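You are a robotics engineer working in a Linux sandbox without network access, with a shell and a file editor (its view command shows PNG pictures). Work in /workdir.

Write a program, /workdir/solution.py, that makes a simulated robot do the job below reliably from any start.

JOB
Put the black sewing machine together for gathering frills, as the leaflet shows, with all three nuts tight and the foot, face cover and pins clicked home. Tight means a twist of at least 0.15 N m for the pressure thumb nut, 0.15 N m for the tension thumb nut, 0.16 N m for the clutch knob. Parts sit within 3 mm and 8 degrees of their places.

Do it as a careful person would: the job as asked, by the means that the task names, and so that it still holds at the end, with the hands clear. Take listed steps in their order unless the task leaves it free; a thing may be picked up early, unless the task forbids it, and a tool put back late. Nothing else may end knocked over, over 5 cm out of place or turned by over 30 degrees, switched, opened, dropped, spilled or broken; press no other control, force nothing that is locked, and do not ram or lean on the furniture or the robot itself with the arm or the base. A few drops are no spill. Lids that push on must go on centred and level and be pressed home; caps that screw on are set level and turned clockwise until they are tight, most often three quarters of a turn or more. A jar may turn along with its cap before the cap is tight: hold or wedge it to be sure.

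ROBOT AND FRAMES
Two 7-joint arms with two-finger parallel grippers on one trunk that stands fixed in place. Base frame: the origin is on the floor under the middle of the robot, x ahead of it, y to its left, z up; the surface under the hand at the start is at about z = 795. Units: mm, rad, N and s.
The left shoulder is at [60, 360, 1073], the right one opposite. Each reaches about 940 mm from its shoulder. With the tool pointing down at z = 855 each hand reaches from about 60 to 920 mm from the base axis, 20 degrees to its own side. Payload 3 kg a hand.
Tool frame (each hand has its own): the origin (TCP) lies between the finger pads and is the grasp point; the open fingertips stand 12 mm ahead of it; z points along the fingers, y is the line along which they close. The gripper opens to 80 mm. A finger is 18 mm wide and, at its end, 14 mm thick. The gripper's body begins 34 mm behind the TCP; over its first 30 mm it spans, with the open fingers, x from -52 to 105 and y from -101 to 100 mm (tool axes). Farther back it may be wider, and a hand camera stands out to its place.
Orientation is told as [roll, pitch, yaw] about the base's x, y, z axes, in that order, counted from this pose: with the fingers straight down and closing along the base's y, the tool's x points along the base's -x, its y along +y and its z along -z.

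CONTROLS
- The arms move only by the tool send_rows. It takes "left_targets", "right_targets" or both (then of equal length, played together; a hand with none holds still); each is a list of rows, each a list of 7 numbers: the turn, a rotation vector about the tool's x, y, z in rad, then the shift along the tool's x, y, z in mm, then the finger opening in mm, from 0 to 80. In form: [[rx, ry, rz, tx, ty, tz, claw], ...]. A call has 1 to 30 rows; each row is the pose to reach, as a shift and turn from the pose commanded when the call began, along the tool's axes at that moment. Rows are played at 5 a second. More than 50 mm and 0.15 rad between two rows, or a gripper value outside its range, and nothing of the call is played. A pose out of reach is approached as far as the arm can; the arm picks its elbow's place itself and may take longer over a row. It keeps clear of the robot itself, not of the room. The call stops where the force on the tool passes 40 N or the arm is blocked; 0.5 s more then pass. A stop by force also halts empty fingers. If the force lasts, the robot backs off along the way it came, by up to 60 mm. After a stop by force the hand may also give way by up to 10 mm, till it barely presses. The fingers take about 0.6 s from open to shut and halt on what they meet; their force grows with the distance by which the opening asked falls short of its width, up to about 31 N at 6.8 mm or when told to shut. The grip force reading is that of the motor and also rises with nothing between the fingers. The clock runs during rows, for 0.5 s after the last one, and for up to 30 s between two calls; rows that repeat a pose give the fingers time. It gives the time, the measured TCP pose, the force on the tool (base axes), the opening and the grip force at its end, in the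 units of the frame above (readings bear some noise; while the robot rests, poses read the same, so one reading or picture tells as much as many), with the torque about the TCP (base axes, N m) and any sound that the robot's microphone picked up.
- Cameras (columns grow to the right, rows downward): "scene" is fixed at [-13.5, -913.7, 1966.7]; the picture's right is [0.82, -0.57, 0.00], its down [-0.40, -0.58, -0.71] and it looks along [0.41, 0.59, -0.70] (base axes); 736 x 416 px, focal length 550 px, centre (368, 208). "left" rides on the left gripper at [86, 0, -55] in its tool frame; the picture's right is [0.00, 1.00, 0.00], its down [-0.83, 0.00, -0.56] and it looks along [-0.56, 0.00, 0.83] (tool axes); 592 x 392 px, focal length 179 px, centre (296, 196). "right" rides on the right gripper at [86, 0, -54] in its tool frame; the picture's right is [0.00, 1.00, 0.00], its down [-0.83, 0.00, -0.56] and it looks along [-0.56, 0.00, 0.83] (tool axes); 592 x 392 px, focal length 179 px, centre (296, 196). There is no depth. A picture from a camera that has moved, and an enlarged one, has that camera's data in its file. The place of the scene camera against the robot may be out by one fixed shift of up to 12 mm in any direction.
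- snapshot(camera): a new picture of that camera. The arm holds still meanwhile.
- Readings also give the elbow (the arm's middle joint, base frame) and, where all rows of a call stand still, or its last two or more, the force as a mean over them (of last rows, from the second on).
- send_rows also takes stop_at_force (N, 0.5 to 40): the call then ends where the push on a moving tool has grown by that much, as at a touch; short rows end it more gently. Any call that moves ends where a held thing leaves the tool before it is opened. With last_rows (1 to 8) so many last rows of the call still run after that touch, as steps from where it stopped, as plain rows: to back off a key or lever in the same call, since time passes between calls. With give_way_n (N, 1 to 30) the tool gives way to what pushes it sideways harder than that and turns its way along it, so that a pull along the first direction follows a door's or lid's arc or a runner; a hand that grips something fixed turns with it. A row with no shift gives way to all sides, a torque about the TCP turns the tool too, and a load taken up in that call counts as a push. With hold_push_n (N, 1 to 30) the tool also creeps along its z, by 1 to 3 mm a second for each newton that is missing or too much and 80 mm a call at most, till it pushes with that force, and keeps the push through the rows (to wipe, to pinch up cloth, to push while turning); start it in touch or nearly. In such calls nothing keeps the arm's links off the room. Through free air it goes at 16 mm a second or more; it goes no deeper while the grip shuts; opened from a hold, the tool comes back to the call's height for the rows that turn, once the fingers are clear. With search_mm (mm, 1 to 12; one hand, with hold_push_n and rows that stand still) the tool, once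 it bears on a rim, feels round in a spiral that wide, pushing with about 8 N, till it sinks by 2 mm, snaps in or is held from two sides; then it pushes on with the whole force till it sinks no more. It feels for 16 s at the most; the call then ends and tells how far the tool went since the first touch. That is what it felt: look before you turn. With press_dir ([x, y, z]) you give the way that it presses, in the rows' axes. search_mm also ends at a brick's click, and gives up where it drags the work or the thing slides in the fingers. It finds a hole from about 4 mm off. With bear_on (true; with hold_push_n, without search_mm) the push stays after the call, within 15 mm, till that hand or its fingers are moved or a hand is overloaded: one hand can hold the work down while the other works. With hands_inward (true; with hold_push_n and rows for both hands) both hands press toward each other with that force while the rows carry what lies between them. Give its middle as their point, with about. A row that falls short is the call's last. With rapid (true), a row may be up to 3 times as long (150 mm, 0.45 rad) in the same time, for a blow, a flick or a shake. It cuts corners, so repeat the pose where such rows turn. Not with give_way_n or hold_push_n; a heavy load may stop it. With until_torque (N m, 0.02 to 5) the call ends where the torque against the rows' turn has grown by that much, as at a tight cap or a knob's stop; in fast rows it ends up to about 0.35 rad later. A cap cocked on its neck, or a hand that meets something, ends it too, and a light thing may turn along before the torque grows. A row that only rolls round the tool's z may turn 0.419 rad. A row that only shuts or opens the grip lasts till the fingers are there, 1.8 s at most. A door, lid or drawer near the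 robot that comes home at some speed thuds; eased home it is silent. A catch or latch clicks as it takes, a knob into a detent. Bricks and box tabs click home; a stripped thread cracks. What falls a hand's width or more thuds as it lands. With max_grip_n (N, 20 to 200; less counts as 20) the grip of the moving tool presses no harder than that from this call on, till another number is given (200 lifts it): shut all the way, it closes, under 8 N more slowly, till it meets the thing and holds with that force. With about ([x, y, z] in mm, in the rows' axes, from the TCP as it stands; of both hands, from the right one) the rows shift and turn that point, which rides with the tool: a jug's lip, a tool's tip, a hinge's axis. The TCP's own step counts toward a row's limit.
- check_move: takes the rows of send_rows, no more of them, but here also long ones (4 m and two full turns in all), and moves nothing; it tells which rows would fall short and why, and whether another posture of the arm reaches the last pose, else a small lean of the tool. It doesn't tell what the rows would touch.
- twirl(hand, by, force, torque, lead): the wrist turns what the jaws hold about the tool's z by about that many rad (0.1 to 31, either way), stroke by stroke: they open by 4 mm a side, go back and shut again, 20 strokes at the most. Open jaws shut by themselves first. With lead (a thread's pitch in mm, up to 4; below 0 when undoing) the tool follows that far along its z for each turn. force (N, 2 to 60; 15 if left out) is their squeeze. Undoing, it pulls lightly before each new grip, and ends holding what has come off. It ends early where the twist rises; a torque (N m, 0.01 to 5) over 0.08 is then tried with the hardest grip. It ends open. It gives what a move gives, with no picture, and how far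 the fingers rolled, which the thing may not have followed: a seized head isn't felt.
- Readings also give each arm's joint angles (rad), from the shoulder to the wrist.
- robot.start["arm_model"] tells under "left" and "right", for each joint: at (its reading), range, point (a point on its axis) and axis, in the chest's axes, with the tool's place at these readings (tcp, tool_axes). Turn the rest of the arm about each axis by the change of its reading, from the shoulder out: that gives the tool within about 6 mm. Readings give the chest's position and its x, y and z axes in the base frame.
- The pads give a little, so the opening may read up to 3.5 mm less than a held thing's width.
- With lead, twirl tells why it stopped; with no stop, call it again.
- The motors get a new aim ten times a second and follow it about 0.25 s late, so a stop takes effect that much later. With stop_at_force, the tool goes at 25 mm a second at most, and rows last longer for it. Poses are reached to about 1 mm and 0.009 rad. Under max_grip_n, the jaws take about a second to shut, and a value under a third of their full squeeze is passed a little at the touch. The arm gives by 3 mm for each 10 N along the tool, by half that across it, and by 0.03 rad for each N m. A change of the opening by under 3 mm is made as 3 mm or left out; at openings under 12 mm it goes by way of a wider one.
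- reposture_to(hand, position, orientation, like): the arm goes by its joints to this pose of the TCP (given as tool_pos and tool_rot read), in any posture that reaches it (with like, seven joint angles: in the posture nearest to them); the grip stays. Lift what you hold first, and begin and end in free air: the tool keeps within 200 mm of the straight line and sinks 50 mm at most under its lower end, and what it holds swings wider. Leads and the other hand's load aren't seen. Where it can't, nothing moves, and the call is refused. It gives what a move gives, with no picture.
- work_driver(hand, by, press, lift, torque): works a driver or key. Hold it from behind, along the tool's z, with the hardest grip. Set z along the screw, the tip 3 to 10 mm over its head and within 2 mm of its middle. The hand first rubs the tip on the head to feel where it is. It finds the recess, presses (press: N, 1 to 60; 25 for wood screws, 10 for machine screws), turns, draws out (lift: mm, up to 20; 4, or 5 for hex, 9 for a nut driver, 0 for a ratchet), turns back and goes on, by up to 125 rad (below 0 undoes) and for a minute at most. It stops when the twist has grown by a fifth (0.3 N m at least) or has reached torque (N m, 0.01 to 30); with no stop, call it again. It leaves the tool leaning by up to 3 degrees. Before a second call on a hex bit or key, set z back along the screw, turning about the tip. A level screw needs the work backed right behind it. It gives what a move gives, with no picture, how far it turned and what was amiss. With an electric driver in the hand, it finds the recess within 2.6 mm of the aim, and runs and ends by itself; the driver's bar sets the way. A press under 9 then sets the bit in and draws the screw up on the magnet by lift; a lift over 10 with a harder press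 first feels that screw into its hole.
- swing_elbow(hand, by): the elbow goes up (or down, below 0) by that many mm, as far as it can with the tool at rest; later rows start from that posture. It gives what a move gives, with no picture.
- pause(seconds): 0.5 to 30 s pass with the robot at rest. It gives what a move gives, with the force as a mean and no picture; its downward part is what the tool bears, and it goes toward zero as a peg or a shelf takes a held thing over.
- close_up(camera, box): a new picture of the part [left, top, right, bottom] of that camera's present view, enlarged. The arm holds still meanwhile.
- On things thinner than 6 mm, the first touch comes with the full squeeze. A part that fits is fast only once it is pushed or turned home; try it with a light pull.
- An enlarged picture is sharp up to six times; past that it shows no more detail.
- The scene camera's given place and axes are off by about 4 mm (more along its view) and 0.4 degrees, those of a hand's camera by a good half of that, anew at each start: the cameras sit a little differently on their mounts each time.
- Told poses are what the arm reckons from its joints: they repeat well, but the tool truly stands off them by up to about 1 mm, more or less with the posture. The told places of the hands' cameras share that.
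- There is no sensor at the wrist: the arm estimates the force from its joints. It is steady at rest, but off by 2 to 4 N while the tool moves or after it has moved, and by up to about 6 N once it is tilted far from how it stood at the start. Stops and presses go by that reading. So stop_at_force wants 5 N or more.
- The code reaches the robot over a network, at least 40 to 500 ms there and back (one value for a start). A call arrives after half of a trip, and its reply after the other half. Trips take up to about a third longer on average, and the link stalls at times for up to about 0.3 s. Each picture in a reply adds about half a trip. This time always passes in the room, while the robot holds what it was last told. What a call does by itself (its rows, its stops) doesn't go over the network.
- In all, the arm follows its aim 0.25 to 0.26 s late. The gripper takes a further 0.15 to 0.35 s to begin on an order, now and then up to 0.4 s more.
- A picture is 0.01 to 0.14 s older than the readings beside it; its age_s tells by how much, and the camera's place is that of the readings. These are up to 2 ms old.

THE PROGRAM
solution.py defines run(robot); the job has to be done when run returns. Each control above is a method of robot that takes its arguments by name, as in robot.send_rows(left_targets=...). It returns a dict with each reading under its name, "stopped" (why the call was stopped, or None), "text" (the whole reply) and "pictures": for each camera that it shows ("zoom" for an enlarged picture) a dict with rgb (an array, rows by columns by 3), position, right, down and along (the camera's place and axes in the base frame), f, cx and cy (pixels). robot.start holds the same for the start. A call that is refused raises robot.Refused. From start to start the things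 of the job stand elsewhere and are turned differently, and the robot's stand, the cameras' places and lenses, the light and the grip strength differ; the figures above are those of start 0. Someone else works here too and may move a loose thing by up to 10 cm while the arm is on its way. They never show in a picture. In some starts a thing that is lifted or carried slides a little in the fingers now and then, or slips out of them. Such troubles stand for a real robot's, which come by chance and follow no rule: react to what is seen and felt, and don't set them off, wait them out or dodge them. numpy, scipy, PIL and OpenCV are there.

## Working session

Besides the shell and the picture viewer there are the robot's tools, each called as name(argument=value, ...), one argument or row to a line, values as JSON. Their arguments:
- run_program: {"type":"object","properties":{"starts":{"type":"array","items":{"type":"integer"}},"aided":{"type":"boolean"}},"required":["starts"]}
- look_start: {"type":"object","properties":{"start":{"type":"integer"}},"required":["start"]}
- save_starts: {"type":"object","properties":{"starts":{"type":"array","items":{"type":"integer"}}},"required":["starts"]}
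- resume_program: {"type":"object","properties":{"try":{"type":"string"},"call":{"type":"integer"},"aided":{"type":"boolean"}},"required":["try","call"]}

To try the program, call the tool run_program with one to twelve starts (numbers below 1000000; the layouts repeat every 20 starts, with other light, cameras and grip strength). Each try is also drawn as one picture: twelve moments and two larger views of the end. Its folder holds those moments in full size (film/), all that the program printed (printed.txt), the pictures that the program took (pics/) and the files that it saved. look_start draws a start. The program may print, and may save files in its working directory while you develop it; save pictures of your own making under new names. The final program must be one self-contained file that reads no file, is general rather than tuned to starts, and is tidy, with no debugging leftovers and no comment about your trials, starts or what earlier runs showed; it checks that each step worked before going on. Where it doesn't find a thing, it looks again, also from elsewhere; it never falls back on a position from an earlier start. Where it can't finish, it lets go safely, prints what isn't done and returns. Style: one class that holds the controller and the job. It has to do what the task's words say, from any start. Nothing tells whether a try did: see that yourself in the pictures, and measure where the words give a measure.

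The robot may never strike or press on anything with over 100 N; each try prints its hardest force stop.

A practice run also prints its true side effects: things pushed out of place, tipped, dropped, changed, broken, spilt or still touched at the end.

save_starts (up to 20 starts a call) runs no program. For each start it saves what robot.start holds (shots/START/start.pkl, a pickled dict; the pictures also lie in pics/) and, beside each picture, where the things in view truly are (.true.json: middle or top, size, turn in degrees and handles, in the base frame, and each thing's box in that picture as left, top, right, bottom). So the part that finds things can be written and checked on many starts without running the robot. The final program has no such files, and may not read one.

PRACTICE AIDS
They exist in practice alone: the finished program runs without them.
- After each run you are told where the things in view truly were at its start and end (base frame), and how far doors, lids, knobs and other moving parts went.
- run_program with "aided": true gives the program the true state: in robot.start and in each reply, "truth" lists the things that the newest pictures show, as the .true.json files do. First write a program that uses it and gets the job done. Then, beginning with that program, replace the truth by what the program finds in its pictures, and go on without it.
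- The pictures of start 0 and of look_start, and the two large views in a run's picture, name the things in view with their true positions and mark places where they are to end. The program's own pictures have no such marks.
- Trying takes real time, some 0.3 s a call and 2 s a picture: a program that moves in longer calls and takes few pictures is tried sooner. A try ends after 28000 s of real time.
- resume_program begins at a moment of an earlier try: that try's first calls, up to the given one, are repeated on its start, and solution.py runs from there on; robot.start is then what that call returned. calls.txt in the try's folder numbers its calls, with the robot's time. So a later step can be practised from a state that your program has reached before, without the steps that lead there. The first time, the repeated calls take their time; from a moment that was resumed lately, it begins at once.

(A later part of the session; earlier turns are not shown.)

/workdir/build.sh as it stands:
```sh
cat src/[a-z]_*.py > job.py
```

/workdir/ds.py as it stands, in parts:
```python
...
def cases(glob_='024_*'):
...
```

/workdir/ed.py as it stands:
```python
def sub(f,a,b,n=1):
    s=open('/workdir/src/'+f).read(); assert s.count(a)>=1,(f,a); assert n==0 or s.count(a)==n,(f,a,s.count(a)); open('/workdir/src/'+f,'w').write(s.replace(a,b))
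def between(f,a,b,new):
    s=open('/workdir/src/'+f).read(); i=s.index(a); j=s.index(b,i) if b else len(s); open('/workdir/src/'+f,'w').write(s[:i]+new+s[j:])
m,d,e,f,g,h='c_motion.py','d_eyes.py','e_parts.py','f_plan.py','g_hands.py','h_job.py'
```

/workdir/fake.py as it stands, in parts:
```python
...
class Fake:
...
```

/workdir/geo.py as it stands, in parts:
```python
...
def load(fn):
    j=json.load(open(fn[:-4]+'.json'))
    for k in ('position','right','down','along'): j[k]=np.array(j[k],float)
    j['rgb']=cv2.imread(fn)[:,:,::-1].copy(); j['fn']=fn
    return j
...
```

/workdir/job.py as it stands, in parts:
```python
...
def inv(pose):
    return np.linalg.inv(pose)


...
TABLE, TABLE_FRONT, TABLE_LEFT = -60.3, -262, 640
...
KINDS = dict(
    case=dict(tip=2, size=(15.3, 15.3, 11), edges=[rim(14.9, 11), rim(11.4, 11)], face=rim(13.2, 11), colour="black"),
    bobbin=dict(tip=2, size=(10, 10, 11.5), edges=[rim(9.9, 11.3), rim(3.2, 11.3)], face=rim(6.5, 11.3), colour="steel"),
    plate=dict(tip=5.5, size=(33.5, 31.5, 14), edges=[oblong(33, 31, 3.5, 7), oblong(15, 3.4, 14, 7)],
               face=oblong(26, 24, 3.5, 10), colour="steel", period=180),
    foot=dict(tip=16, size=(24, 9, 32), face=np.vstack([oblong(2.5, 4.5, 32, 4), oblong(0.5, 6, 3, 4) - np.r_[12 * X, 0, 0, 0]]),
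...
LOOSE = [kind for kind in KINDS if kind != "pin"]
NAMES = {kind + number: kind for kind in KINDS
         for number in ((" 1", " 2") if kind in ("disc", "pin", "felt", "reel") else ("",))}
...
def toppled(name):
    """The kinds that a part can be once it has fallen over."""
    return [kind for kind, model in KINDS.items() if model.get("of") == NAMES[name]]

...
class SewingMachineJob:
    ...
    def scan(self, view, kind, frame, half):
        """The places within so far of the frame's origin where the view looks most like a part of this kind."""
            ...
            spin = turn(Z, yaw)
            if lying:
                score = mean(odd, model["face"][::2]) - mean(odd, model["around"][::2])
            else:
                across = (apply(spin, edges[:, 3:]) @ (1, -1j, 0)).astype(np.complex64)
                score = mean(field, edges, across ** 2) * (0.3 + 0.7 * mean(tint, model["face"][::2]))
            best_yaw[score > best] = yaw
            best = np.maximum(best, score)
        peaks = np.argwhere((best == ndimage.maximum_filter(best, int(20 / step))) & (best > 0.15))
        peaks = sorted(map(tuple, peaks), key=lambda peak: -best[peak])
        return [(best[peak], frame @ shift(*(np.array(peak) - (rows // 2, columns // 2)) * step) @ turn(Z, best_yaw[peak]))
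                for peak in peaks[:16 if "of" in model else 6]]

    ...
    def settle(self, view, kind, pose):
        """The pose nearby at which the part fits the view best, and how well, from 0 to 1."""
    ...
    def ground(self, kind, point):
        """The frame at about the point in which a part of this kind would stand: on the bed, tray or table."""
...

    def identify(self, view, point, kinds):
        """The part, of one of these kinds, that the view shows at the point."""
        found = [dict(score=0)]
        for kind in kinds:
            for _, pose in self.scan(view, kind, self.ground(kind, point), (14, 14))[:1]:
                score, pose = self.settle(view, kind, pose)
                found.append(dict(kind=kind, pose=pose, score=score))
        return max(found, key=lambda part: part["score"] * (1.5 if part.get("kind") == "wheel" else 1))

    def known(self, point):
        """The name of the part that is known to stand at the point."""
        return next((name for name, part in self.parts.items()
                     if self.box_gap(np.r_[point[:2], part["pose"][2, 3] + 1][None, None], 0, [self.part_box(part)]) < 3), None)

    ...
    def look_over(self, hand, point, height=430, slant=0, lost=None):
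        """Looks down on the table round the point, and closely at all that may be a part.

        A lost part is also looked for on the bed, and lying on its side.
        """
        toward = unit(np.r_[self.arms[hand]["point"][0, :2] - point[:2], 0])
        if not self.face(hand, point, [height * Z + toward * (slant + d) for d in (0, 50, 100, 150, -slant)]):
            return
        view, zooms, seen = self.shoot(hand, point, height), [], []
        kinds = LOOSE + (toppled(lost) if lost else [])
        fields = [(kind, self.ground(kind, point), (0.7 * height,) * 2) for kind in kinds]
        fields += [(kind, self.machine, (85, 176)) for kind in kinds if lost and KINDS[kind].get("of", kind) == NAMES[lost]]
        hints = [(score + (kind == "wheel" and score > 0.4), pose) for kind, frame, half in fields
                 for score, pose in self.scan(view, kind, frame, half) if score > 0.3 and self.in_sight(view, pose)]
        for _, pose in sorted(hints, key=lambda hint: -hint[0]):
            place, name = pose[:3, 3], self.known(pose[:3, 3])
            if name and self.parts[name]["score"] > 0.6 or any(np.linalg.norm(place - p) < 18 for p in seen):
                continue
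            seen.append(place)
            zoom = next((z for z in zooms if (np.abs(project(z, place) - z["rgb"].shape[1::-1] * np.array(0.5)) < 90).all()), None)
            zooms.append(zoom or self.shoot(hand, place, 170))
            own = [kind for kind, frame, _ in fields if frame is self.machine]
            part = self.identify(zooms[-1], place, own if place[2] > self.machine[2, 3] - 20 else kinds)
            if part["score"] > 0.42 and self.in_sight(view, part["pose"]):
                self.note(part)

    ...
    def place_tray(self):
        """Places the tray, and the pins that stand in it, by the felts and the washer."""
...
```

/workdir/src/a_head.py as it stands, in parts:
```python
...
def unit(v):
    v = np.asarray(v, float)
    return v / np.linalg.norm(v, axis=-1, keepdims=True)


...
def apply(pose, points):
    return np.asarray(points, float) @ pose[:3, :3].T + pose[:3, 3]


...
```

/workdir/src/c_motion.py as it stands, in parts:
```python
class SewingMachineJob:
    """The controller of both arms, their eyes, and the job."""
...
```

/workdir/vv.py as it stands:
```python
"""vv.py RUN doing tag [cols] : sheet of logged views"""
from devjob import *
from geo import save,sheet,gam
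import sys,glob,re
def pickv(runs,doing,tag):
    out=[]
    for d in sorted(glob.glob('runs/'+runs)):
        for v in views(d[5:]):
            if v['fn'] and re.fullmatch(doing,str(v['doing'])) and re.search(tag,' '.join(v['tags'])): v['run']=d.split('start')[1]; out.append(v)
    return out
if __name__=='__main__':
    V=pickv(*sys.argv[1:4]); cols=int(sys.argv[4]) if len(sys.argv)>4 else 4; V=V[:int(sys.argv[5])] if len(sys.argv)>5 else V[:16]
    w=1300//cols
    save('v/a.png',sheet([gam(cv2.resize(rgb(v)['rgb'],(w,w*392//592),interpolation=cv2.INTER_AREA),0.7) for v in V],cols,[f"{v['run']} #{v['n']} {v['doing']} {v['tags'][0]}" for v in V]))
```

```bash
cd /workdir && cat src/g_hands.py; cat devjob.py drop.py
```

```text
    # ---------------------------------------------------------------- taking and putting down

    def sight(self, hand, name, reach):
        """The part as the hand's camera sees it within so far of its place in the map, and the view."""
        kind, pose = self.parts[name]["kind"], self.parts[name]["pose"]
        x, y, z = KINDS[kind]["size"]
        view = self.shoot(hand, apply(pose, (0, 0, 0.7 * z)), 2 * (max(x, y) + reach) + 10 + z / 2)
        guesses = [pose] + [found for _, found in self.scan(view, kind, pose, (reach, reach))[:2]]
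        found = [self.settle(view, kind, guess)[1] for guess in guesses]
        scores = self.likeness(view, kind, found)
        if scores.max() < 0.3:
            self.lose(name)
            raise RuntimeError("it is not where it was")
        turns = [found[scores.argmax()] @ turn(Z, angle) for angle in range(0, 360, KINDS[kind].get("period", 360))]
        pose = max(turns, key=lambda way: way[:3, 0] @ pose[:3, 0])
        return dict(self.parts[name], pose=pose, score=scores.max(), eye=view["pose"][:3, 3]), view

    def locate(self, hand, name):
        """Puts the part right in the map by a look from as straight above as the hand can get."""
        here, eye = self.tool(hand), self.eye(hand)
        aside = (self.parts[name]["pose"] - eye)[:3, 3] * (1, 1, 0)
        looks = [shift(*aside * share) @ shift(z=rise) @ here for share in (1, 0.8, 0.6, 0.4, 0.2) for rise in (0, 40)]
        look = next((look for look in looks if self.in_picture(look @ self.lens[hand], name) and self.may_go(hand, look)), None)
        if look is not None:
            self.exits[hand].append(here)
            self.move(hand, look)
        self.parts[name] = self.sight(hand, name, 8 if self.parts[name]["kind"] == "pin" else 25)[0]
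        if look is not None:
            self.move(hand, self.exits[hand].pop())

    def in_picture(self, eye, name):
        """Whether a hand's camera at this pose has the whole of the part in its picture."""
        part = self.parts[name]
        x, y, z = apply(inv(eye), part["pose"][:3, 3])
        margin = min(30, max(KINDS[part["kind"]]["size"][:2])) + 8
        return abs(x) + margin < 1.5 * z and abs(y) + margin < z

    def lose(self, name):
        self.refuted.append(self.parts.pop(name))
        self.last_seen[name] = self.refuted[-1]["pose"]

    @staticmethod
    def shade(view, pose):
        """How light a reel's thread is beside its upper flange."""
        toward = unit((view["pose"] - pose)[:3, 3] * (1, 1, 0))
        sides = np.array([apply(turn(Z, angle), toward) for angle in range(-40, 41, 10)])
        thread, flange = (np.nanmedian(sample(view, pose[:3, 3] + radius * sides + np.reshape(heights, (-1, 1, 1)) * Z))
                          for radius, heights in ((14.5, (15, 20, 25, 30)), (12, (42,))))
        return thread / flange

    def bring(self, hand, planner, *arguments):
        """Takes the hand to the start of a way that the planner finds for it, and gives that way."""
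        for _ in range(3):
            _, way, q = planner(hand, *arguments)
            if way is not None and self.travel(hand, q):
                self.exits[hand] = [way[0]]
                return way
            if way is not None:
                self.bar(hand, q)
        raise RuntimeError(f"the {hand} arm has no free way there")

    def pick(self, hand, name, hold):
        """Takes the part with this hold and lifts it."""
        self.withdraw(hand)
        self.grip(hand, self.open_width(name, hold))
        over, goal = self.bring(hand, self.plan_pick, name, hold)
        back, planned = (over - goal)[:3, 3], self.parts[name]["pose"]
        from_above = abs(back @ Z) > 0.9 * np.linalg.norm(back)
        if from_above:
            self.locate(hand, name)
        goal = self.parts[name]["pose"] @ inv(planned) @ goal
        if np.linalg.norm((goal - over)[:3, 3] + back) > 6:
            raise RuntimeError("it has been moved")
        self.move(hand, shift(*0.45 * back) @ goal)
        if from_above and self.parts[name]["kind"] != "pin":
            self.look_again(hand, name, hold)
        self.reach(hand, shift(*3 * unit(back)) @ goal, 4, stop_at_force=10)
        tips = apply(goal, 12 * Z)
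        low = tips[2] - 9 * abs(goal[2, 0]) < self.ground("case", tips)[2, 3] + 1.5
        if not self.slide(hand, -(3 + 2 * low) * unit(back), 0.7, stop_at_force=6) or low:
            self.slide(hand, 0.9 * unit(back))
        if abs(self.grip(hand, 0) - self.width(name, hold)) > 4:
            self.grip(hand, self.open_width(name, hold))
            self.lose(name)
            raise RuntimeError("the fingers did not get it")
        part, slip = self.parts[name], untwist(inv(goal) @ self.tool(hand)) * (0, 1, 0, 1, 0, 1)
        self.take(hand, name, hold @ twist(slip))
        if not self.slide(hand, 10 * Z, 4, stop_at_force=22):
            self.release(hand, part, Z)
            self.lose(name)
            raise RuntimeError("it does not come up")
        self.move(hand, self.exits[hand].pop(), 15)

    def look_again(self, hand, name, hold):
        """Checks by a second look, from aslant, that the part is still there and as high as was thought."""
        first, (second, view) = self.parts[name], self.sight(hand, name, 12)
        apart = (second["pose"] - first["pose"])[:3, 3]
        if np.linalg.norm(apart) > 3.5:
            steep, slant = (ray / ray[2] for ray in (part["eye"] - part["pose"][:3, 3] for part in (first, second)))
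            rise = apart @ (steep - slant) / ((steep - slant) @ (steep - slant))
            rise = np.clip(rise, self.machine[2, 3] + TABLE - first["pose"][2, 3], 15)
            agree = np.linalg.norm(apart - rise * (steep - slant)) < 3.5
            if not agree or abs(rise) > 1.5:
                self.parts[name] = dict(first, pose=shift(*rise * steep) @ first["pose"]) if agree else second
                self.refuted += [second] * (not agree)
                raise RuntimeError("it is not quite where it seemed to be")
        if name == "reel 1" and "felt 2" in self.done and first["kind"] == "reel" and hold[2, 2] < -0.99:
            first["shade"] = self.shade(view, second["pose"])
            if first["shade"] > self.parts.get("reel 2", {}).get("shade", 0.34):
                self.swap_reels()
                raise RuntimeError("this is the lighter reel")

    def swap_reels(self):
        reels = {name: self.parts.pop(name) for name in ("reel 1", "reel 2") if name in self.parts}
        self.parts.update({"reel 2" if name == "reel 1" else "reel 1": part for name, part in reels.items()})

    def take(self, hand, name, hold):
        """Enters in the map that the hand has the part, in this hold."""
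        self.parts.pop(name)
        self.taken.add(name)
        self.held[hand], self.pinch[hand] = (name, hold), self.now[hand + "_opening"]
        edges = KINDS[NAMES[name]]["edges"][0][::3, :3]
        points = apply(inv(hold), np.vstack([edges, edges * (1, 1, 0)]))
        self.load[hand] = np.c_[points, np.full(len(points), 10 if name == "wheel" else 4)]

    def carried(self, hand):
        """The pose of the part that the hand holds."""
        return self.tool(hand) @ inv(self.held[hand][1])

    def let_go(self, hand, part):
        """Enters in the map where the hand's part now is, or with None that it is lost."""
        self.last_seen[self.held[hand][0]] = self.carried(hand)
        name, _ = self.held.pop(hand)
        self.load[hand] = np.zeros((0, 4))
        if part:
            self.parts[name] = part

    def release(self, hand, part, out):
        """Opens the fingers round the part, enters it in the map and draws the hand out this way."""
        name, hold = self.held[hand]
        self.let_go(hand, part)
        self.grip(hand, self.width(name, hold) + (5 if name in ("case", "bobbin") else 9))
        self.slide(hand, 12 * out, 4)
        self.withdraw(hand)

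    def put_down(self, hand, spot):
        name, hold = self.held[hand]
        _, goal = self.bring(hand, self.plan_pick, name, hold, spot)
        self.reach(hand, shift(z=35) @ goal, 15)
        if not self.slide(hand, -23 * Z, 3, stop_at_force=8):
            self.shunned.append(spot["pose"][:3, 3])
            raise RuntimeError("something stands where it was to be put")
        self.slide(hand, -16 * Z, 1, stop_at_force=6)
        there = self.carried(hand) @ inv(upright(spot))
        pose = shift(*there[:2, 3], spot["pose"][2, 3]) @ turn(Z, np.degrees(roll_pitch_yaw(there)[2]))
        self.release(hand, dict(spot, pose=pose), Z)
        self.locate(hand, name)

    # ---------------------------------------------------------------- fitting

    def way_out(self, name):
        return -self.seat(name)[:3, 0] if name == "foot" else self.seat(name)[:3, 2]

    def depth(self, hand):
        """How far the held part still is from its seat, along its way in."""
        name = self.held[hand][0]
        return (self.carried(hand) - self.seat(name))[:3, 3] @ self.way_out(name)

    def fit(self, hand):
        """Takes the held part to its seat, makes it fast there and lets go."""
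        name, hold = self.held[hand]
        step, out = STEPS[name], self.way_out(name)
        way = self.bring(hand, self.plan_fit, name, hold)
        if name == "foot":
            self.exits[hand].append(way.pop(1))
            self.move(hand, self.exits[hand][-1])
        self.heard = ""
        self.insert(hand, shift(*out * (step["meets"] + 5 - step.get("ends", 0))) @ way[1])
        if step.get("screw"):
            self.screw(hand)
        if step.get("click") and name != "foot":
            self.click(hand, -out)
        if name == "foot":
            self.release(hand, None, out)
            self.push_foot_home(hand, way)
        else:
            self.done.append(name)
            self.release(hand, placed(NAMES[name], self.seat(name)), out)
        if not step.get("screw") and not step.get("click"):
            self.check_seat(hand, name)

    def insert(self, hand, before):
        """Feels the held part into its hole or onto its stud, from this pose of the tool and from beside it."""
        name = self.held[hand][0]
        step, out = STEPS[name], self.way_out(name)
        ends = step.get("ends", 0)
        aim = ends - (0 if step.get("drop") or name == "foot" else 3)
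        across = self.seat(name)[:3, 1]
        for aside in (0 * across, -across, across, np.cross(out, across), np.cross(across, out)):
            self.reach(hand, shift(*1.6 * aside) @ before, 15)
            for search in (0, 3, 5)[:2 if aside.any() else 3]:
                if search:
                    self.press(hand, -out, 10, search_mm=search)
                if self.depth(hand) > aim + 0.5 and "snap" not in self.heard:
                    self.slide(hand, -out * (self.depth(hand) - aim), 1.5, stop_at_force=9)
                if self.depth(hand) < ends + step.get("play", 2.5) or "snap" in self.heard:
                    return
            self.slide(hand, out * (step["meets"] + 5 - self.depth(hand)), 4)
        raise RuntimeError("it does not go in")

    def click(self, hand, way):
        """Presses until the catch is heard, at last a little deeper than the arm's sense of force asks."""
        for force, deeper in ((26, 0), (30, 0), (30, 1.5), (30, 2.5)):
            self.press(hand, way, force, 12)
            if deeper and "snap" not in self.heard:
                self.slide(hand, deeper * way, 0.5)
            if "snap" in self.heard:
                return
        raise RuntimeError("it did not click home")

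    def screw(self, hand):
        """Turns the held nut until it is tight, and tries that with a firm grip."""
        for _ in range(9):
            if "rose" in str(self.call("twirl", hand, by=12.5, force=15, torque=0.25, lead=1.0)["stopped"]):
                self.grip(hand, 0)
                if self.play(hand, [(0, 0, 0.012 * k, 0, 0, 0) for k in range(1, 26)], until_torque=0.2):
                    continue
                if self.depth(hand) < 4.5:
                    return
                self.call("twirl", hand, by=-25, force=30, lead=-1.0)
                break
        self.grip(hand, 0)
        raise RuntimeError("it does not get tight")

    def push_foot_home(self, hand, way):
        """Pushes the foot, which sits loosely on its peg, with the shut fingers until it clicks."""
        ahead = -self.way_out("foot")
        self.grip(hand, 0)
        self.exits[hand] = [way[0], shift(*-40 * ahead) @ way[1]]
        self.move(hand, self.exits[hand][-1])
        self.reach(hand, shift(*-17 * ahead - Z) @ way[1], 15)
        self.slide(hand, 15 * ahead, 1.5, stop_at_force=10)
        self.click(hand, ahead)
        self.parts["foot"] = placed("foot", self.seat("foot"))
        self.done.append("foot")
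        self.withdraw(hand)

    def check_seat(self, hand, name):
        """Looks whether the part has stayed on its seat. If not, and it is found loose, its step is open again."""
        step, kind = STEPS[name], NAMES[name]
        seat = self.seat(name) @ turn(Z, step.get("rolls", (0,))[0])
        view = self.shoot(hand, apply(seat, 5 * Z), 2 * max(KINDS[kind]["size"]) + 30)
        offsets = [shift(x, y, z) for x, y, _ in plane(np.eye(4), (1.5, 1.5), 0.5).reshape(-1, 3)
                   for z in np.arange(-1.5, step.get("play", 2.5) + 2, 0.5)]
        if self.likeness(view, kind, seat @ offsets).max() > step.get("plainness", 0.28) or self.doubted.count(name) > 1:
            return
        self.doubted.append(name)
        self.done.remove(name)
        seated = self.parts.pop(name)
        self.attempt(self.look_over, hand, np.r_[seat[:2, 3], self.machine[2, 3] + TABLE], 430, 0, name)
        if any(twin not in self.parts for twin in NAMES if NAMES[twin] == kind and twin not in self.done):
            self.parts[name] = seated
            self.done.append(name)
"""Practice wrapper: logs views and state."""
from job import *
from harness import *
import sys
class Dev(SewingMachineJob):
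    def shoot(s,hand,point,span):
        v=super().shoot(hand,point,span)
        f=sys._getframe(1); tags=[]
        while f and len(tags)<3: tags.append(f.f_code.co_name); f=f.f_back
        pickle.dump(dict({k:x for k,x in v.items() if k!='rgb'},n=s.robot.n,tags=tags,point=np.array(point),span=span,tool=s.tool(hand),machine=s.machine,doing=getattr(s,'doing',None),truth=s.robot.truth,held=dict(getattr(s,'held',{}))),open('views.log','ab'))
        return v
    def say(s,*a): print(f"#{s.robot.n} {s.now['time']:.0f}s",*a,file=open('trace.txt','a'))
    def M(s,p): return apply(inv(s.machine),p[:3,3]).round(1).tolist()
    def advance(s,name):
        s.doing=name; return super().advance(name)
    def attempt(s,action,*a):
        def logged(*a):
            try: action(*a)
            except Exception as e:
                s.say('!!',action.__name__,*[x for x in a if isinstance(x,str)],type(e).__name__,str(e)[:90])
                if not isinstance(e,(RuntimeError,LookupError)): import traceback; traceback.print_exc()
                raise
        return super().attempt(logged,*a)
    def search(s,name):
        s.say('>> search',name,s.M(s.last_seen[name]) if name in s.last_seen else ''); super().search(name)
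        s.say('>> found',s.parts[name]['kind'],s.M(s.parts[name]['pose']),round(float(s.parts[name]['score']),2))
    def check_seat(s,hand,name):
        n=len(s.doubted); s.fitting0=s.fitting; s.fitting=None
        try: super().check_seat(hand,name)
        finally: s.fitting=s.fitting0
        if len(s.doubted)>n: s.say('>> doubted',name,'done' if name in s.done else 'UNDONE')
    def work(s):
        t=time.time(); super().work(); s.say('>> end',len(s.done),'wall',round(time.time()-t),'cpu',round(time.process_time()))
    def make_room(s,name):
        s.doing=name; s.say('make_room',name); return super().make_room(name)
    def survey(s):
        super().survey(); pickle.dump(state(s),open('map.pkl','wb'))
        s.say('survey',s.machine[:3,3].round(1),'missing',[n for n in NAMES if n not in s.parts],'low',{n:round(float(p['score']),2) for n,p in s.parts.items() if p['score']<0.55})
    def pick(s,hand,name,hold):
        s.notes=[]; at=s.M(s.parts[name]['pose'])
        try: return super().pick(hand,name,hold)
        finally: s.say('pick',name,hand[0],f'lean{np.degrees(np.arccos(-hold[2,2])):.0f}',at,*s.notes,'o',s.now[hand+'_opening'])
    def sight(s,hand,name,reach):
        a=s.parts[name]['pose']; s.notes=getattr(s,'notes',[]); b,v=super().sight(hand,name,reach); e=(v['pose']-a)[:3,3]
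        s.notes.append(f"[{b['score']:.2f} {np.linalg.norm(a[:3,3]-b['pose'][:3,3]):.1f} {np.degrees(np.arccos(unit(e)[2])):.0f}d]"+(f"sh{s.shade(v,b['pose']):.2f}" if name[:4]=='reel' and reach<10 else '')); return b,v
    def put_down(s,hand,spot):
        name=s.held[hand][0]; s.notes=[]; super().put_down(hand,spot); s.say('   put',name,s.M(s.parts[name]['pose']),*s.notes)
    def call(s,control,hand,**k):
        q0=s.joints(hand); m0=np.array(s.now[hand+'_moment']); r=super().call(control,hand,**k)
        if 'until_torque' in k and hasattr(s,'notes'): s.notes.append('U(%s roll %.2f M %.2f>%.2f)'%('stop' if r['stopped'] else 'free',s.joints(hand)[6]-q0[6],m0@s.tool(hand)[:3,2],r[hand+'_moment']@s.tool(hand)[:3,2])+r.get('heard','')); return r
        if getattr(s,'fitting',None) and ('stop_at_force' in k or 'hold_push_n' in k or control=='twirl'):
            n,hold=s.fitting; P=inv(s.seat(n))@s.tool(hand)@inv(hold); F=s.seat(n)[:3,:3].T@r[hand+'_ft_force']
            s.notes.append(('S%d'%k['search_mm'] if 'search_mm' in k else 'P' if 'hold_push_n' in k else 'T%.1f'%r['fingers rolled'] if control=='twirl' else 'stop' if r['stopped'] else 'free')+'(%.1f %.1f %.1f|%.0f %.0f %.0f)'%(*P[:3,3],*F)+r.get('heard',''))
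        elif r.get('heard') or r['stopped'] and 'changed by' not in r['stopped']: s.say('      >>',control,hand,r['stopped'] and r['stopped'].split('): ')[-1][:50],r.get('heard',''),s.M(s.tool(hand)))
        return r
    def fit(s,hand):
        s.notes=[]; s.fitting=s.held[hand]; name=s.fitting[0]
        try: return super().fit(hand)
        finally: s.say('   fit',name,hand[0],*s.notes); s.fitting=None
def views(run):
    import glob,cv2
    d=glob.glob(f'/workdir/runs/{run}')[0]; f=open(d+'/views.log','rb'); out=[]; fs=sorted(glob.glob(d+'/pics/*zoom.png'),key=lambda f:int(f.split('/')[-1].split('_')[0]))
    while True:
        try: v=pickle.load(f)
        except EOFError: return out
        v['fn']=fs[len(out)] if len(out)<len(fs) else None; out.append(v)
def rgb(v):
    if 'rgb' not in v: v['rgb']=cv2.imread(v['fn'])[:,:,::-1].astype(np.float32)
    return v
def state(J): return {k:getattr(J,k) for k in('machine','mount','bias','fixed','parts')}
import sys; sys.path.append('/workdir')
from devjob import *
class Drop(Dev):
    def fit(s,hand):
        name=s.held[hand][0]
        if name[:3]=='pin': super().fit(hand)
        s.ok=True
        if hand in s.held: s.put_down(hand,s.parking_spot(hand))
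    def look_again(s,hand,name,hold):
        if name=='reel 1' and 'felt 2' in s.done: s.done.remove('felt 2')
        return super().look_again(hand,name,hold)
def run(robot):
    J=begin(Drop,robot,0); rng=np.random.default_rng(int(robot.start['right_tool_pos'][0]*10+robot.start['left_tool_pos'][1]*100))
    J.find_machine(); J.calibrate(); J.find_leaflet(); J.survey(); t0=time.time()
    names=list(rng.permutation(['pin 1','foot','long_spring','reel 1','pressure_nut','bobbin','short_spring','tension_nut','pin 2','foot']))
    for name in map(str,names):
        if time.time()-t0>2000: break
        J.doing=name
        def drop(name):
            if J.held: h=next(iter(J.held)); J.put_down(h,J.parking_spot(h))
            if name not in J.parts: J.search(name)
            cost,hand,hold=J.givers(name)[0]; J.pick(hand,name,hold)
            S=J.free_spots(name,'case'); best=(np.inf,)
            for spot in [S[k]['pose'] for k in rng.permutation(len(S))[:6]]:
                h=rng.uniform(50,120); t=rng.uniform(45,85)
                ways=[[shift(*spot[:3,3])@shift(z=h)@turn(Z,a)@turn(Y,t)@DOWN] for a in range(0,360,45)]
                best=J.choose(hand,ways,need=12)
                if best[0]<6: break
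            if best[0]==np.inf or not J.travel(hand,best[2]): raise RuntimeError('no drop pose')
            P=J.carried(hand); J.let_go(hand,None); J.grip(hand,60); J.robot.pause(seconds=2)
            J.say('== dropped',name,J.M(P),round(t))
        try:
            if name in J.parts and J.parts[name]['kind']!=NAMES[name]: continue
            if not any(J.attempt(drop,name) for _ in range(2)): continue
            J.ok=False
            for _ in range(12):
                if not J.ok or J.held: J.attempt(J.advance,name)
            J.say('== RESULT',name,J.ok)
        except LookupError as e:
            J.say('== RESULT',name,'LOST'); J.done.append(name)
    for h in HANDS: J.attempt(J.clear_hand,h)
```

```bash
cd /workdir && cat ds.py t_ly2.py iss.sh dr.sh tr.sh; ls runs | tail -30; df -h . | tail -1
```

```text
"""Dataset of lost-part looks: (run, name, overview views, true place)."""
from vv import *
from fake import Fake
TN={'bobbin':'wound bobbin','long_spring':'long spring','short_spring':'short spring','pressure_nut':'pressure thumb nut','tension_nut':'tension thumb nut','foot':'gathering foot','reel':'cotton reel'}
def cases(glob_='024_*'):
    out=[]
    for d in sorted(glob.glob('runs/'+glob_)):
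        V=views(d[5:]); T=[t for t in open(d+'/trace.txt') if t.startswith('#')]
        for i,t in enumerate(T):
            if '== dropped' in t:
                n=int(t[1:].split()[0]); name=t.split('dropped ')[1].split(' [')[0]; at=eval('['+t.split('[')[1].split(']')[0]+']')
                e=next(u for u in T[i:] if 'RESULT' in u or u is T[-1]); n2=int(e[1:].split()[0])
                p=next((int(u[1:].split()[0]) for u in T[i:] if ' put ' in u or ' fit ' in u),n2)
                W=[v for v in V if n<=v['n']<=min(n2,p) and v['fn']]
                for v in W: v['run']=d.split('start')[1]
                out.append(dict(run=d.split('start')[1],name=name,at=at,views=W,n=n))
    return out
if __name__=='__main__':
    ims=[];labs=[]
    for c in cases():
        if not re.fullmatch(sys.argv[1],c['name']): continue
        v=next((v for v in c['views'] if v['tags'][0]=='look_over' and v['span']>200),None)
        if v is None: continue
        im=rgb(v)['rgb'].copy(); tr=[t for t in v['truth'] or [] if t['name']==TN.get(NAMES[c['name']])]
        for t in tr:
            u=project(v,np.array(t['centre'],float)); cv2.circle(im,tuple(int(x) for x in u),30,(0,255,0),1)
        ims.append(cv2.resize(im,(433,287),interpolation=cv2.INTER_AREA)); labs.append(f"{c['run']} {c['name']} {np.round(c['at'])}")
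    save('v/a.png',sheet([gam(i,0.8) for i in ims[:12]],3,labs[:12]))
from ds import *
J=SewingMachineJob(Fake(0))
for c in cases():
    if not re.fullmatch(sys.argv[1],c['name']): continue
    v=next((v for v in c['views'] if v['tags'][0]=='look_over' and v['span']>200),None)
    if v is None: continue
    J.__dict__.update(pickle.load(open(f"runs/024_start{c['run']}/map.pkl",'rb'))); J.place_tray(); rgb(v); Mi=inv(J.machine)
    tr=[apply(Mi,np.array(t['centre'],float))[:2].round().tolist() for t in v['truth'] or [] if t['name']==TN.get(NAMES[c['name']])]
    o=f"{c['run']} {c['name'][:9]:9} {tr}"; t0=time.time()
    for kind in toppled(c['name']):
        H=[(s,p) for fr,half in((J.ground(kind,v['point']),(300,300)),(J.machine,(85,176))) for s,p in J.scan(v,kind,fr,half) if s>0.3 and J.in_sight(v,p) and J.known(p[:3,3]) in (None,c['name'])]
        for s,p in sorted(H,key=lambda h:-h[0])[:3]:
            q=apply(Mi,p[:3,3]); o+=f" | {s:.2f}/{J.settle(v,kind,p)[0]:.2f} ({q[0]:.0f},{q[1]:.0f}{' bed' if q[2]>-20 else ''}) {(J.known(p[:3,3]) or '')[:5]}"
    print(o,f'{time.time()-t0:.1f}s')
for f in "$@"; do echo "== $f"; sh tr.sh runs/$f/trace.txt | grep -E "${PAT:-!!|>>|GAVE|REFUSED|make_room|survey|S5\(|Error}" | sed -E 's/\(([-0-9.]+) ([-0-9.]+) ([-0-9.]+)\|[^)]*\)/(\3)/g' | awk '{ if (length($0)>300) print substr($0,1,200) " ... " substr($0,length($0)-90); else print }' | uniq -c | sed 's/^ *1 //'; done
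for f in "$@"; do echo "=== $f"; sh tr.sh runs/$f/trace.txt | sed -E 's/\(([-0-9.]+) ([-0-9.]+) ([-0-9.]+)\|[^)]*\)/(\3)/g; s/!! advance [a-z_]+( [12])? RuntimeError/!!/; s/([0-9])\.[0-9]([],])/\1\2/g' | grep -v '^>> search' | cut -c1-150; done
sed -e 's/ \+/ /g' -e 's/send_rows //' -e 's/^#[0-9]* [0-9]*s //' -e 's/, -60.3\]/]/' -e 's/ lean0//' "$@"
019_start140
019_start145
019_start148
019_start156
020_start145
020_start148
020_start151
020_start156
021_start162
021_start164
021_start167
021_start169
021_start172
021_start173
021_start178
021_start179
022_start186
022_start196
023_start181
023_start183
023_start190
023_start194
023_start199
023_start206
024_start200
024_start202
024_start204
024_start207
024_start212
024_start217
/dev/vda        252G  4.6G   77G   6% /
```

```bash
cd /workdir && cat harness.py fake.py vv.py; sh dr.sh runs/024_* | cut -c1-200 | head -150
```

```text
"""Practice harness: logs calls, keeps checkpoints."""
import pickle, json, os, time, numpy as np
np.set_printoptions(precision=2,suppress=True,linewidth=190)
class Proxy:
    def __init__(s,robot,n=0,verbose=True):
        s._r=robot; s.n=n; s.start=robot.start; s.Refused=robot.Refused; s.job=None; s.verbose=verbose; s.truth=None
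    def __getattr__(s,name):
        f=getattr(s._r,name)
        def g(**kw):
            try: r=f(**kw)
            except s.Refused as e:
                print('   REFUSED',name,str(e)[:30],kw.get('hand'),np.round(kw.get('like',0),2),np.round(s.job.joints(kw.get('hand','left')),2),file=open('trace.txt','a')); raise
            s.n+=1; s.truth=r.get('truth')
            if 'left_tool_pos' in r: pickle.dump((s.n,name,kw,{k:v for k,v in r.items() if k not in('pictures','truth','arm_model')}),open('log.pkl','ab'))
            if s.verbose and 'left_tool_pos' in r and name not in('snapshot','close_up') and (s.verbose>1 or r['stopped'] or 'heard' in r or 'out of reach' in r['text'] or name!='reposture_to' and (len(kw)>1 or 'mean force' in r['text'])):
                hs=[kw['hand']] if 'hand' in kw else [h for h in('left','right') if h+'_targets' in kw]
                for h in hs:
                    p=np.array(r[h+'_tool_pos'])
                    if s.job is not None and s.job.machine is not None: p=np.linalg.inv(s.job.machine)[:3]@np.r_[p,1]
                    o={k:(np.round(v,2).tolist() if k!='hand' else v) for k,v in kw.items() if k not in('left_targets','right_targets','hand','position','orientation','like')}
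                    dq=f" dq={np.abs(np.array(kw['like'])-r[h+'_joint angles']).max():.2f}" if 'like' in kw else ''
                    print(f"  #{s.n} {r['time']} {name[:6]} {h[0]} p={p.round(1).tolist()} F={r[h+'_ft_force']} M={np.linalg.norm(r[h+'_moment']):.2f} o={r[h+'_opening']}/{r[h+'_gripper_force']}{dq}",'STOP' if r['stopped'] else '',*o.values(), ('q='+str(np.round(r[h+'_joint angles'],2).tolist())) if s.verbose>1 else '')
                for l in r['text'].split('\n'):
                    if l and 'changed by as much' not in l and not l.startswith(('time','left_','right_','chest','left joints','right joints','stops so far','hardest press')): print('      >>',l.replace('the commanded pose now lies on the row\'s line, as far along as the tool got','').replace('the force on the tool changed by as much as was asked','force'))
            return r
        return g
def checkpoint(J,tag):
    d={k:v for k,v in J.__dict__.items() if k not in('robot',)}
    d['now']={k:v for k,v in d['now'].items() if k!='pictures'}
    pickle.dump((J.robot.n,d),open(f'state_{tag}.pkl','wb')); print(f'== CHECKPOINT {tag} call {J.robot.n}')
def begin(cls,robot,verbose=True):
    if robot.start.get('time',1)<0.01:
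        P=Proxy(robot,0,verbose); J=cls(P); J.resumed=None
    else:
        import glob
        best=None
        for f in sorted(glob.glob('/workdir/runs/*/state_*.pkl'))[::-1]:
            try: n_,d_=pickle.load(open(f,'rb'))
            except Exception: continue
            dt=robot.start['time']-d_['now']['time']
            dq=max(np.abs(np.array(robot.start[h+'_joint angles'])-d_['now'][h+'_joint angles']).max() for h in('left','right'))
            e=dq*100+abs(dt)
            if best is None or e<best[0]-1e-9: best=(e,f,n_,d_)
            if e<0.1: break
        _,fn,n,d=best; print('resumed',fn,best[0])
        J=cls.__new__(cls); J.__dict__.update(d); P=J.robot=Proxy(robot,n,verbose); J.resumed=fn.split('state_')[1][:-4]
        if 'left_tool_pos' in robot.start: J.now=robot.start
    P.job=J
    return J
"""A kinematic stand-in for the robot, to try the planner offline."""
from job import *
import pickle,copy
class Fake:
    class Refused(Exception): pass
    def __init__(s,k):
        s.start=pickle.load(open(f'/workdir/shots/{k%20}/start.pkl','rb')); s.now=dict(s.start); s.J=SewingMachineJob(s); s.calls=0
    def set(s,h,q,dt):
        P=s.J.links(h,q)[0,7]@s.J.arms[h]['tool']; s.calls+=1
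        s.now=dict(s.now); s.now.update({h+'_joint angles':list(q),h+'_tool_pos':list(P[:3,3]),h+'_tool_rot':roll_pitch_yaw(P@DOWN),'time':round(s.now['time']+dt,1),'stopped':None}); s.J.now=s.now; return s.now
    def reposture_to(s,hand,position,orientation,like): return s.set(hand,np.array(like),1+np.abs(np.array(like)-s.J.joints(hand)).max()*1.3)
    def send_rows(s,**k):
        h='left' if 'left_targets' in k else 'right'; P=s.J.tool(h); q=s.J.joints(h)
        for r in k[h+'_targets']: q=s.J.solve(h,P@twist(r[:6]),q,4)[0][0]
        s.now=dict(s.now); s.now[h+'_opening']=r[6]
        return s.set(h,q,0.8+0.2*len(k[h+'_targets']))
    def close_up(s,camera,box):
        p=dict(s.start['pictures'][camera]); C=s.J.tool(camera)@s.J.lens[camera]
        p.update(position=C[:3,3],right=C[:3,0],down=C[:3,1],along=C[:3,2]); return dict(pictures=dict(zoom=p))
"""vv.py RUN doing tag [cols] : sheet of logged views"""
from devjob import *
from geo import save,sheet,gam
import sys,glob,re
def pickv(runs,doing,tag):
    out=[]
    for d in sorted(glob.glob('runs/'+runs)):
        for v in views(d[5:]):
            if v['fn'] and re.fullmatch(doing,str(v['doing'])) and re.search(tag,' '.join(v['tags'])): v['run']=d.split('start')[1]; out.append(v)
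    return out
if __name__=='__main__':
    V=pickv(*sys.argv[1:4]); cols=int(sys.argv[4]) if len(sys.argv)>4 else 4; V=V[:int(sys.argv[5])] if len(sys.argv)>5 else V[:16]
    w=1300//cols
    save('v/a.png',sheet([gam(cv2.resize(rgb(v)['rgb'],(w,w*392//592),interpolation=cv2.INTER_AREA),0.7) for v in V],cols,[f"{v['run']} #{v['n']} {v['doing']} {v['tags'][0]}" for v in V]))
=== runs/024_start200
=== runs/024_start202
=== runs/024_start204
=== runs/024_start207
=== runs/024_start212
=== runs/024_start217sed: can't read runs/runs/024_start200/trace.txt: No such file or directory
sed: can't read runs/runs/024_start202/trace.txt: No such file or directory
sed: can't read runs/runs/024_start204/trace.txt: No such file or directory
sed: can't read runs/runs/024_start207/trace.txt: No such file or directory
sed: can't read runs/runs/024_start212/trace.txt: No such file or directory
sed: can't read runs/runs/024_start217/trace.txt: No such file or directory
```

```bash
cd /workdir && python - <<'E'
from ed import *
sub(e,'''        peaks = np.argwhere((best == ndimage.maximum_filter(best, int(20 / step))) & (best > 0.15))''',
'''        peaks = np.argwhere((best == ndimage.maximum_filter(best, int(20 / step))) & (best > (0.45 if lying else 0.15)))''')
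sub(e,'''peaks[:16 if "of" in model else 6]]''','''peaks[:40 if lying else 16 if "of" in model else 6]]''')
between(e,'    def identify(','    def known(','''    def identify(self, view, point, kinds):
        """The part, of one of these kinds, that the view shows at the point. Clear edges count more than a patch."""
        found = [(0, dict(score=0))]
        for kind in kinds:
            for _, pose in self.scan(view, kind, self.ground(kind, point), (14, 14))[:1]:
                score, pose = self.settle(view, kind, pose)
                weight = 1.5 if kind == "wheel" else 1.3 if score > 0.58 and "edges" in KINDS[kind] else 1
                found.append((-weight * score, dict(kind=kind, pose=pose, score=score)))
        return min(found, key=cheapest)[1]

''')
sub(e,'''            part = self.identify(zooms[-1], place, own if place[2] > self.machine[2, 3] - 20 else kinds)
''','''            on_bed = place[2] > self.machine[2, 3] - 20
            part = self.identify(zooms[-1], place, own if on_bed else kinds)
            part["score"] -= 0.2 * on_bed
''')
sub(g,'''        if scores.max() < 0.3:''','''        if scores.max() < (0.3 if "edges" in KINDS[kind] else 0.45):''')
E
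sh build.sh; cat > t_ly3.py <<'E'
from ds import *
J=SewingMachineJob(Fake(0))
for c in cases():
    if not re.fullmatch(sys.argv[1],c['name']): continue
    J.__dict__.update(pickle.load(open(f"runs/024_start{c['run']}/map.pkl",'rb'))); J.tray=None; J.place_tray(); Mi=inv(J.machine)
    o=f"{c['run']} {c['name'][:9]:9}"; n=0
    for v in c['views']:
        if v['tags'][0]=='sight' and n<3:
            n+=1; rgb(v); g=np.r_[v['point'][:2],J.machine[2,3]+TABLE]; own=[NAMES[c['name']]]+toppled(c['name'])
            p=J.identify(v,g,LOOSE+toppled(c['name']))
            if 'kind' not in p: o+=' | none'; continue
            q=apply(Mi,p['pose'][:3,3]); e=unit((v['pose']-p['pose'])[:3,3])
            o+=f" | {p['kind'][:13]} {p['score']:.2f} ({q[0]:.1f},{q[1]:.1f}) {np.degrees(np.arccos(e[2])):.0f}d "+'/'.join(f"{J.identify(v,g,[k])['score']:.2f}" for k in own)
    print(o)
E
python t_ly3.py '.*' | cut -c1-230
```

```text
200 bobbin    | lying bobbin 0.79 (-180.0,-99.6) 6d 0.18/0.79 | lying bobbin 0.75 (-181.5,-98.4) 37d 0.13/0.75 | lying bobbin 0.79 (-198.6,-61.6) 0d 0.16/0.79
200 pin 2    
200 pressure_ | pressure_nut 0.83 (-184.4,-111.1) 6d 0.83/0.74 | pressure_nut 0.79 (-184.8,-111.0) 40d 0.79/0.75 | pressure_nut 0.82 (-149.4,-110.7) 25d 0.82/0.74
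200 foot      | lying foot 1 0.83 (87.4,-521.8) 0d 0.33/0.69/0.49/0.83 | lying foot 1 0.71 (87.4,-521.8) 23d 0.14/0.58/0.57/0.71 | lying foot -1 0.33 (-212.3,-246.1) 51d 0.25/0.33/0.21/0.21
200 long_spri | plate 0.31 (-3.7,145.6) 4d 0.19/0.00 | foot 0.28 (11.4,166.5) 3d 0.20/0.00 | plate 0.36 (4.8,157.2) 2d 0.00/0.00
200 pin 1     | lying pin 0.76 (73.2,-409.0) 2d 0.31/0.76 | lying pin 0.68 (80.0,-414.2) 45d 0.00/0.68 | lying pin 0.76 (73.4,-409.2) 0d 0.20/0.76
200 foot      | lying foot 1 0.80 (-159.6,-40.4) 1d 0.32/0.67/0.47/0.80 | lying foot 1 0.82 (-159.5,-41.8) 24d 0.32/0.64/0.36/0.82 | lying foot 1 0.79 (24.4,-485.6) 1d 0.33/0.61/0.50/0.79
200 reel 1    | lying reel 0.78 (19.2,-534.6) 0d 0.17/0.78 | lying reel 0.78 (18.7,-535.4) 7d 0.20/0.78 | reel 0.80 (-203.4,187.8) 32d 0.80/0.63
202 short_spr | lying short_s 0.69 (-199.8,-413.9) 0d 0.16/0.69 | lying short_s 0.68 (-199.1,-414.9) 8d 0.15/0.68 | lying short_s 0.71 (-199.2,-414.3) 5d 0.13/0.71
202 pressure_ | pressure_nut 0.96 (-115.2,-334.6) 0d 0.96/0.70 | pressure_nut 0.72 (-115.2,-334.5) 39d 0.72/0.56 | pressure_nut 0.97 (-175.9,-260.3) 0d 0.97/0.60
202 bobbin    | lying bobbin 0.66 (-40.6,-320.2) 1d 0.12/0.66 | lying bobbin 0.77 (-40.2,-320.6) 8d 0.20/0.77 | bobbin 0.84 (-198.6,-34.7) 32d 0.84/0.61
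202 pin 1    
202 reel 1    | lying reel 0.63 (-141.2,-508.6) 1d 0.13/0.63 | lying reel 0.74 (-141.4,-509.1) 8d 0.14/0.74 | reel 0.90 (-198.5,-161.5) 35d 0.90/0.44
202 long_spri | foot 0.27 (-29.6,146.2) 4d 0.27/0.00
202 pin 2     | lying pin 0.45 (55.0,-302.5) 35d 0.22/0.45
204 reel 1    | lying reel 0.62 (-223.9,-408.9) 1d 0.14/0.62 | lying reel 0.74 (-221.4,-408.9) 10d 0.18/0.74 | reel 0.82 (-201.6,-186.4) 33d 0.82/0.46
204 foot      | lying foot 1 0.72 (-202.7,347.4) 1d 0.27/0.58/0.50/0.72 | lying foot 1 0.71 (-202.7,347.8) 24d 0.21/0.57/0.43/0.71 | none
204 pin 1     | lying pin 0.76 (-189.3,324.9) 2d 0.25/0.76 | lying pin 0.68 (-186.8,327.8) 38d 0.25/0.68
204 pressure_ | pressure_nut 0.71 (-203.1,422.5) 0d 0.71/0.76 | pressure_nut 0.76 (-202.8,423.1) 39d 0.76/0.65 | pressure_nut 0.81 (-198.8,-10.5) 0d 0.81/0.76
204 long_spri | none | long_spring 0.27 (-84.3,171.0) 1d 0.27/0.00 | lying long_sp 0.38 (-95.2,182.3) 3d 0.29/0.38
204 tension_n | lying tension 0.58 (-172.9,-408.6) 1d 0.58/0.58 | tension_nut 0.94 (-173.5,-409.7) 39d 0.94/0.57 | tension_nut 0.63 (-174.7,-85.7) 10d 0.63/0.61
204 bobbin    | bobbin 0.81 (-150.5,284.7) 17d 0.81/0.73 | bobbin 0.90 (-150.2,284.9) 50d 0.90/0.63 | bobbin 0.77 (-199.8,390.0) 18d 0.77/0.71
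204 pin 2     | foot 0.33 (-26.8,130.0) 29d 0.34/0.00 | foot 0.29 (-28.9,140.4) 34d 0.29/0.00
204 short_spr | short_spring 0.84 (203.2,130.8) 0d 0.84/0.52 | short_spring 0.65 (202.8,130.3) 16d 0.65/0.63 | short_spring 0.82 (-149.7,-35.5) 0d 0.82/0.50
207 tension_n | tension_nut 0.85 (200.2,39.6) 0d 0.85/0.63 | tension_nut 0.70 (199.9,39.5) 27d 0.70/0.59 | tension_nut 0.89 (-199.4,-84.5) 3d 0.89/0.60
207 pressure_ | pressure_nut 0.79 (175.5,10.2) 0d 0.79/0.75 | pressure_nut 0.64 (175.4,10.5) 26d 0.64/0.60 | pressure_nut 0.80 (-175.4,416.3) 0d 0.80/0.75
207 foot      | lying foot -1 0.47 (14.2,168.8) 2d 0.35/0.47/0.39/0.45 | cover 0.09 (13.0,173.8) 24d 0.00/0.00/0.00/0.00 | none
207 long_spri | foot 0.29 (11.0,163.4) 3d 0.16/0.00 | cover 0.19 (47.7,157.5) 28d 0.00/0.00 | foot 0.30 (-8.7,109.8) 3d 0.20/0.00
207 pin 1     | lying pin 0.61 (-200.9,-279.4) 1d 0.00/0.61 | lying pin 0.58 (-200.3,-286.8) 43d 0.00/0.58
207 reel 1    | cover 0.23 (-30.8,77.9) 7d 0.21/0.00 | cover 0.30 (17.0,128.8) 30d 0.00/0.00 | cover 0.30 (16.5,129.0) 30d 0.00/0.00
212 pressure_ | pressure_nut 0.72 (-156.8,371.1) 19d 0.72/0.70 | pressure_nut 0.75 (-156.6,371.0) 40d 0.75/0.58 | pressure_nut 0.76 (-156.6,370.5) 24d 0.76/0.65
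212 pin 1    
212 short_spr | foot 0.18 (-83.9,656.3) 4d 0.00/0.00 | foot 0.16 (-83.8,658.5) 5d 0.00/0.00 | foot 0.18 (-83.8,656.0) 3d 0.00/0.00
212 bobbin    | lying bobbin 0.78 (-179.4,176.0) 0d 0.16/0.78 | lying bobbin 0.78 (-179.7,175.5) 8d 0.14/0.78 | bobbin 0.79 (27.4,365.5) 32d 0.79/0.66
212 tension_n | tension_nut 0.60 (-189.8,325.1) 19d 0.60/0.53 | tension_nut 0.71 (-189.7,325.3) 40d 0.71/0.55 | tension_nut 0.68 (-189.3,325.0) 1d 0.68/0.57
212 foot      | lying foot 0 0.48 (48.8,-357.5) 1d 0.24/0.29/0.48/0.27 | lying foot 0 0.40 (48.5,-357.1) 1d 0.14/0.27/0.40/0.27 | lying foot -1 0.47 (-65.7,162.6) 21d 0.24/0.47/0.46/0.28
217 foot      | foot 0.82 (-24.9,-545.3) 16d 0.82/0.19/0.30/0.22 | foot 0.57 (-24.8,-545.2) 47d 0.57/0.21/0.39/0.21 | lying foot -1 0.24 (-65.1,139.4) 29d 0.18/0.24/0.16/0.22
217 foot      | lying foot 0 0.72 (-215.1,-226.1) 1d 0.33/0.49/0.72/0.51 | lying foot 0 0.54 (-217.4,-227.8) 8d 0.29/0.37/0.54/0.42 | lying foot 1 0.41 (-63.9,161.7) 29d 0.25/0.33/0.27/0.41
217 pin 1     | lying pin 0.72 (-177.8,-587.3) 0d 0.31/0.72 | lying pin 0.75 (-174.0,-583.5) 43d 0.00/0.75 | lying pin 0.71 (-175.1,-584.7) 2d 0.16/0.71
217 pressure_ | lying pressur 0.74 (-63.8,-559.6) 0d 0.25/0.74 | lying pressur 0.75 (-62.2,-559.8) 8d 0.27/0.75 | pressure_nut 0.71 (-172.9,-235.3) 31d 0.71/0.62
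217 short_spr | short_spring 0.88 (52.8,-648.0) 0d 0.88/0.61 | short_spring 0.58 (52.7,-648.3) 40d 0.58/0.41 | short_spring 0.65 (25.6,-335.2) 19d 0.65/0.52
217 tension_n | tension_nut 0.96 (-173.8,-559.2) 0d 0.96/0.53 | tension_nut 0.69 (-173.8,-559.1) 39d 0.69/0.43 | tension_nut 0.67 (-200.4,-134.5) 6d 0.67/0.61
217 reel 1    | lying reel 0.56 (-223.4,-277.4) 16d 0.25/0.56 | lying reel 0.45 (-213.2,-277.0) 45d 0.00/0.45 | lying reel 0.56 (-223.4,-277.5) 16d 0.26/0.56
217 long_spri | long_spring 0.89 (-29.5,-557.3) 0d 0.89/0.56 | lying long_sp 0.68 (-23.7,-557.3) 40d 0.53/0.68 | long_spring 0.87 (-200.0,-34.1) 0d 0.87/0.59
217 pin 2     | long_spring 0.34 (-84.5,128.4) 24d 0.77/0.00 | foot 0.31 (-97.5,122.4) 27d 0.79/0.00 | long_spring 0.32 (-97.1,121.4) 33d 0.74/0.00
```

```bash
cd /workdir && grep -h "slipped" runs/0{1,2}*/trace.txt | sed -E 's/^#[0-9]+ [0-9]+s //' | sort | uniq -c | sort -rn; for d in runs/01[6-9]_* runs/02[0-3]_*; do echo -n "$(basename $d):$(grep -c slipped $d/trace.txt) "; done
```

```text
      5 !! pressure_nut it slipped out of the fingers
      2 !! wheel it slipped out of the fingers
      2 !! tension_nut it slipped out of the fingers
      2 !! long_spring it slipped out of the fingers
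      2 !! knob it slipped out of the fingers
      2 !! disc 1 it slipped out of the fingers
      2 !! case it slipped out of the fingers
      2 !! advance foot RuntimeError it slipped out of the fingers
      1 !! reel 2 it slipped out of the fingers
      1 !! foot it slipped out of the fingers
      1 !! drop foot RuntimeError it slipped out of the fingers
      1 !! drop bobbin RuntimeError it slipped out of the fingers
      1 !! cover it slipped out of the fingers
      1 !! advance washer RuntimeError it slipped out of the fingers
      1 !! advance pressure_nut RuntimeError it slipped out of the fingers
016_start0: 016_start20: 016_start40: 016_start60: 017_start100: 017_start101: 017_start102: 017_start103: 017_start107: 017_start108: 017_start109: 017_start111: 018_start120: 018_start124: 018_start125: 018_start128: 019_start140: 019_start145: 019_start148: 019_start156: 020_start145:0 020_start148:1 020_start151:4 020_start156:0 021_start162:0 021_start164:0 021_start167:1 021_start169:0 021_start172:2 021_start173:6 021_start178:1 021_start179:5 022_start186:0 022_start196:0 023_start181:1 023_start183:1 023_start190:0 023_start194:0 023_start199:0 023_start206:0 grep: runs/01*/trace.txt: No such file or directory
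grep: runs/016_start0/trace.txt: No such file or directory
grep: runs/016_start20/trace.txt: No such file or directory
grep: runs/016_start40/trace.txt: No such file or directory
grep: runs/016_start60/trace.txt: No such file or directory
grep: runs/017_start100/trace.txt: No such file or directory
grep: runs/017_start101/trace.txt: No such file or directory
grep: runs/017_start102/trace.txt: No such file or directory
grep: runs/017_start103/trace.txt: No such file or directory
grep: runs/017_start107/trace.txt: No such file or directory
grep: runs/017_start108/trace.txt: No such file or directory
grep: runs/017_start109/trace.txt: No such file or directory
grep: runs/017_start111/trace.txt: No such file or directory
grep: runs/018_start120/trace.txt: No such file or directory
grep: runs/018_start124/trace.txt: No such file or directory
grep: runs/018_start125/trace.txt: No such file or directory
grep: runs/018_start128/trace.txt: No such file or directory
grep: runs/019_start140/trace.txt: No such file or directory
grep: runs/019_start145/trace.txt: No such file or directory
grep: runs/019_start148/trace.txt: No such file or directory
grep: runs/019_start156/trace.txt: No such file or directory
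```

```bash
cd /workdir && python vv.py '024_*' 'pin .' '^sight' 4 16
```

```text
(no output)
```

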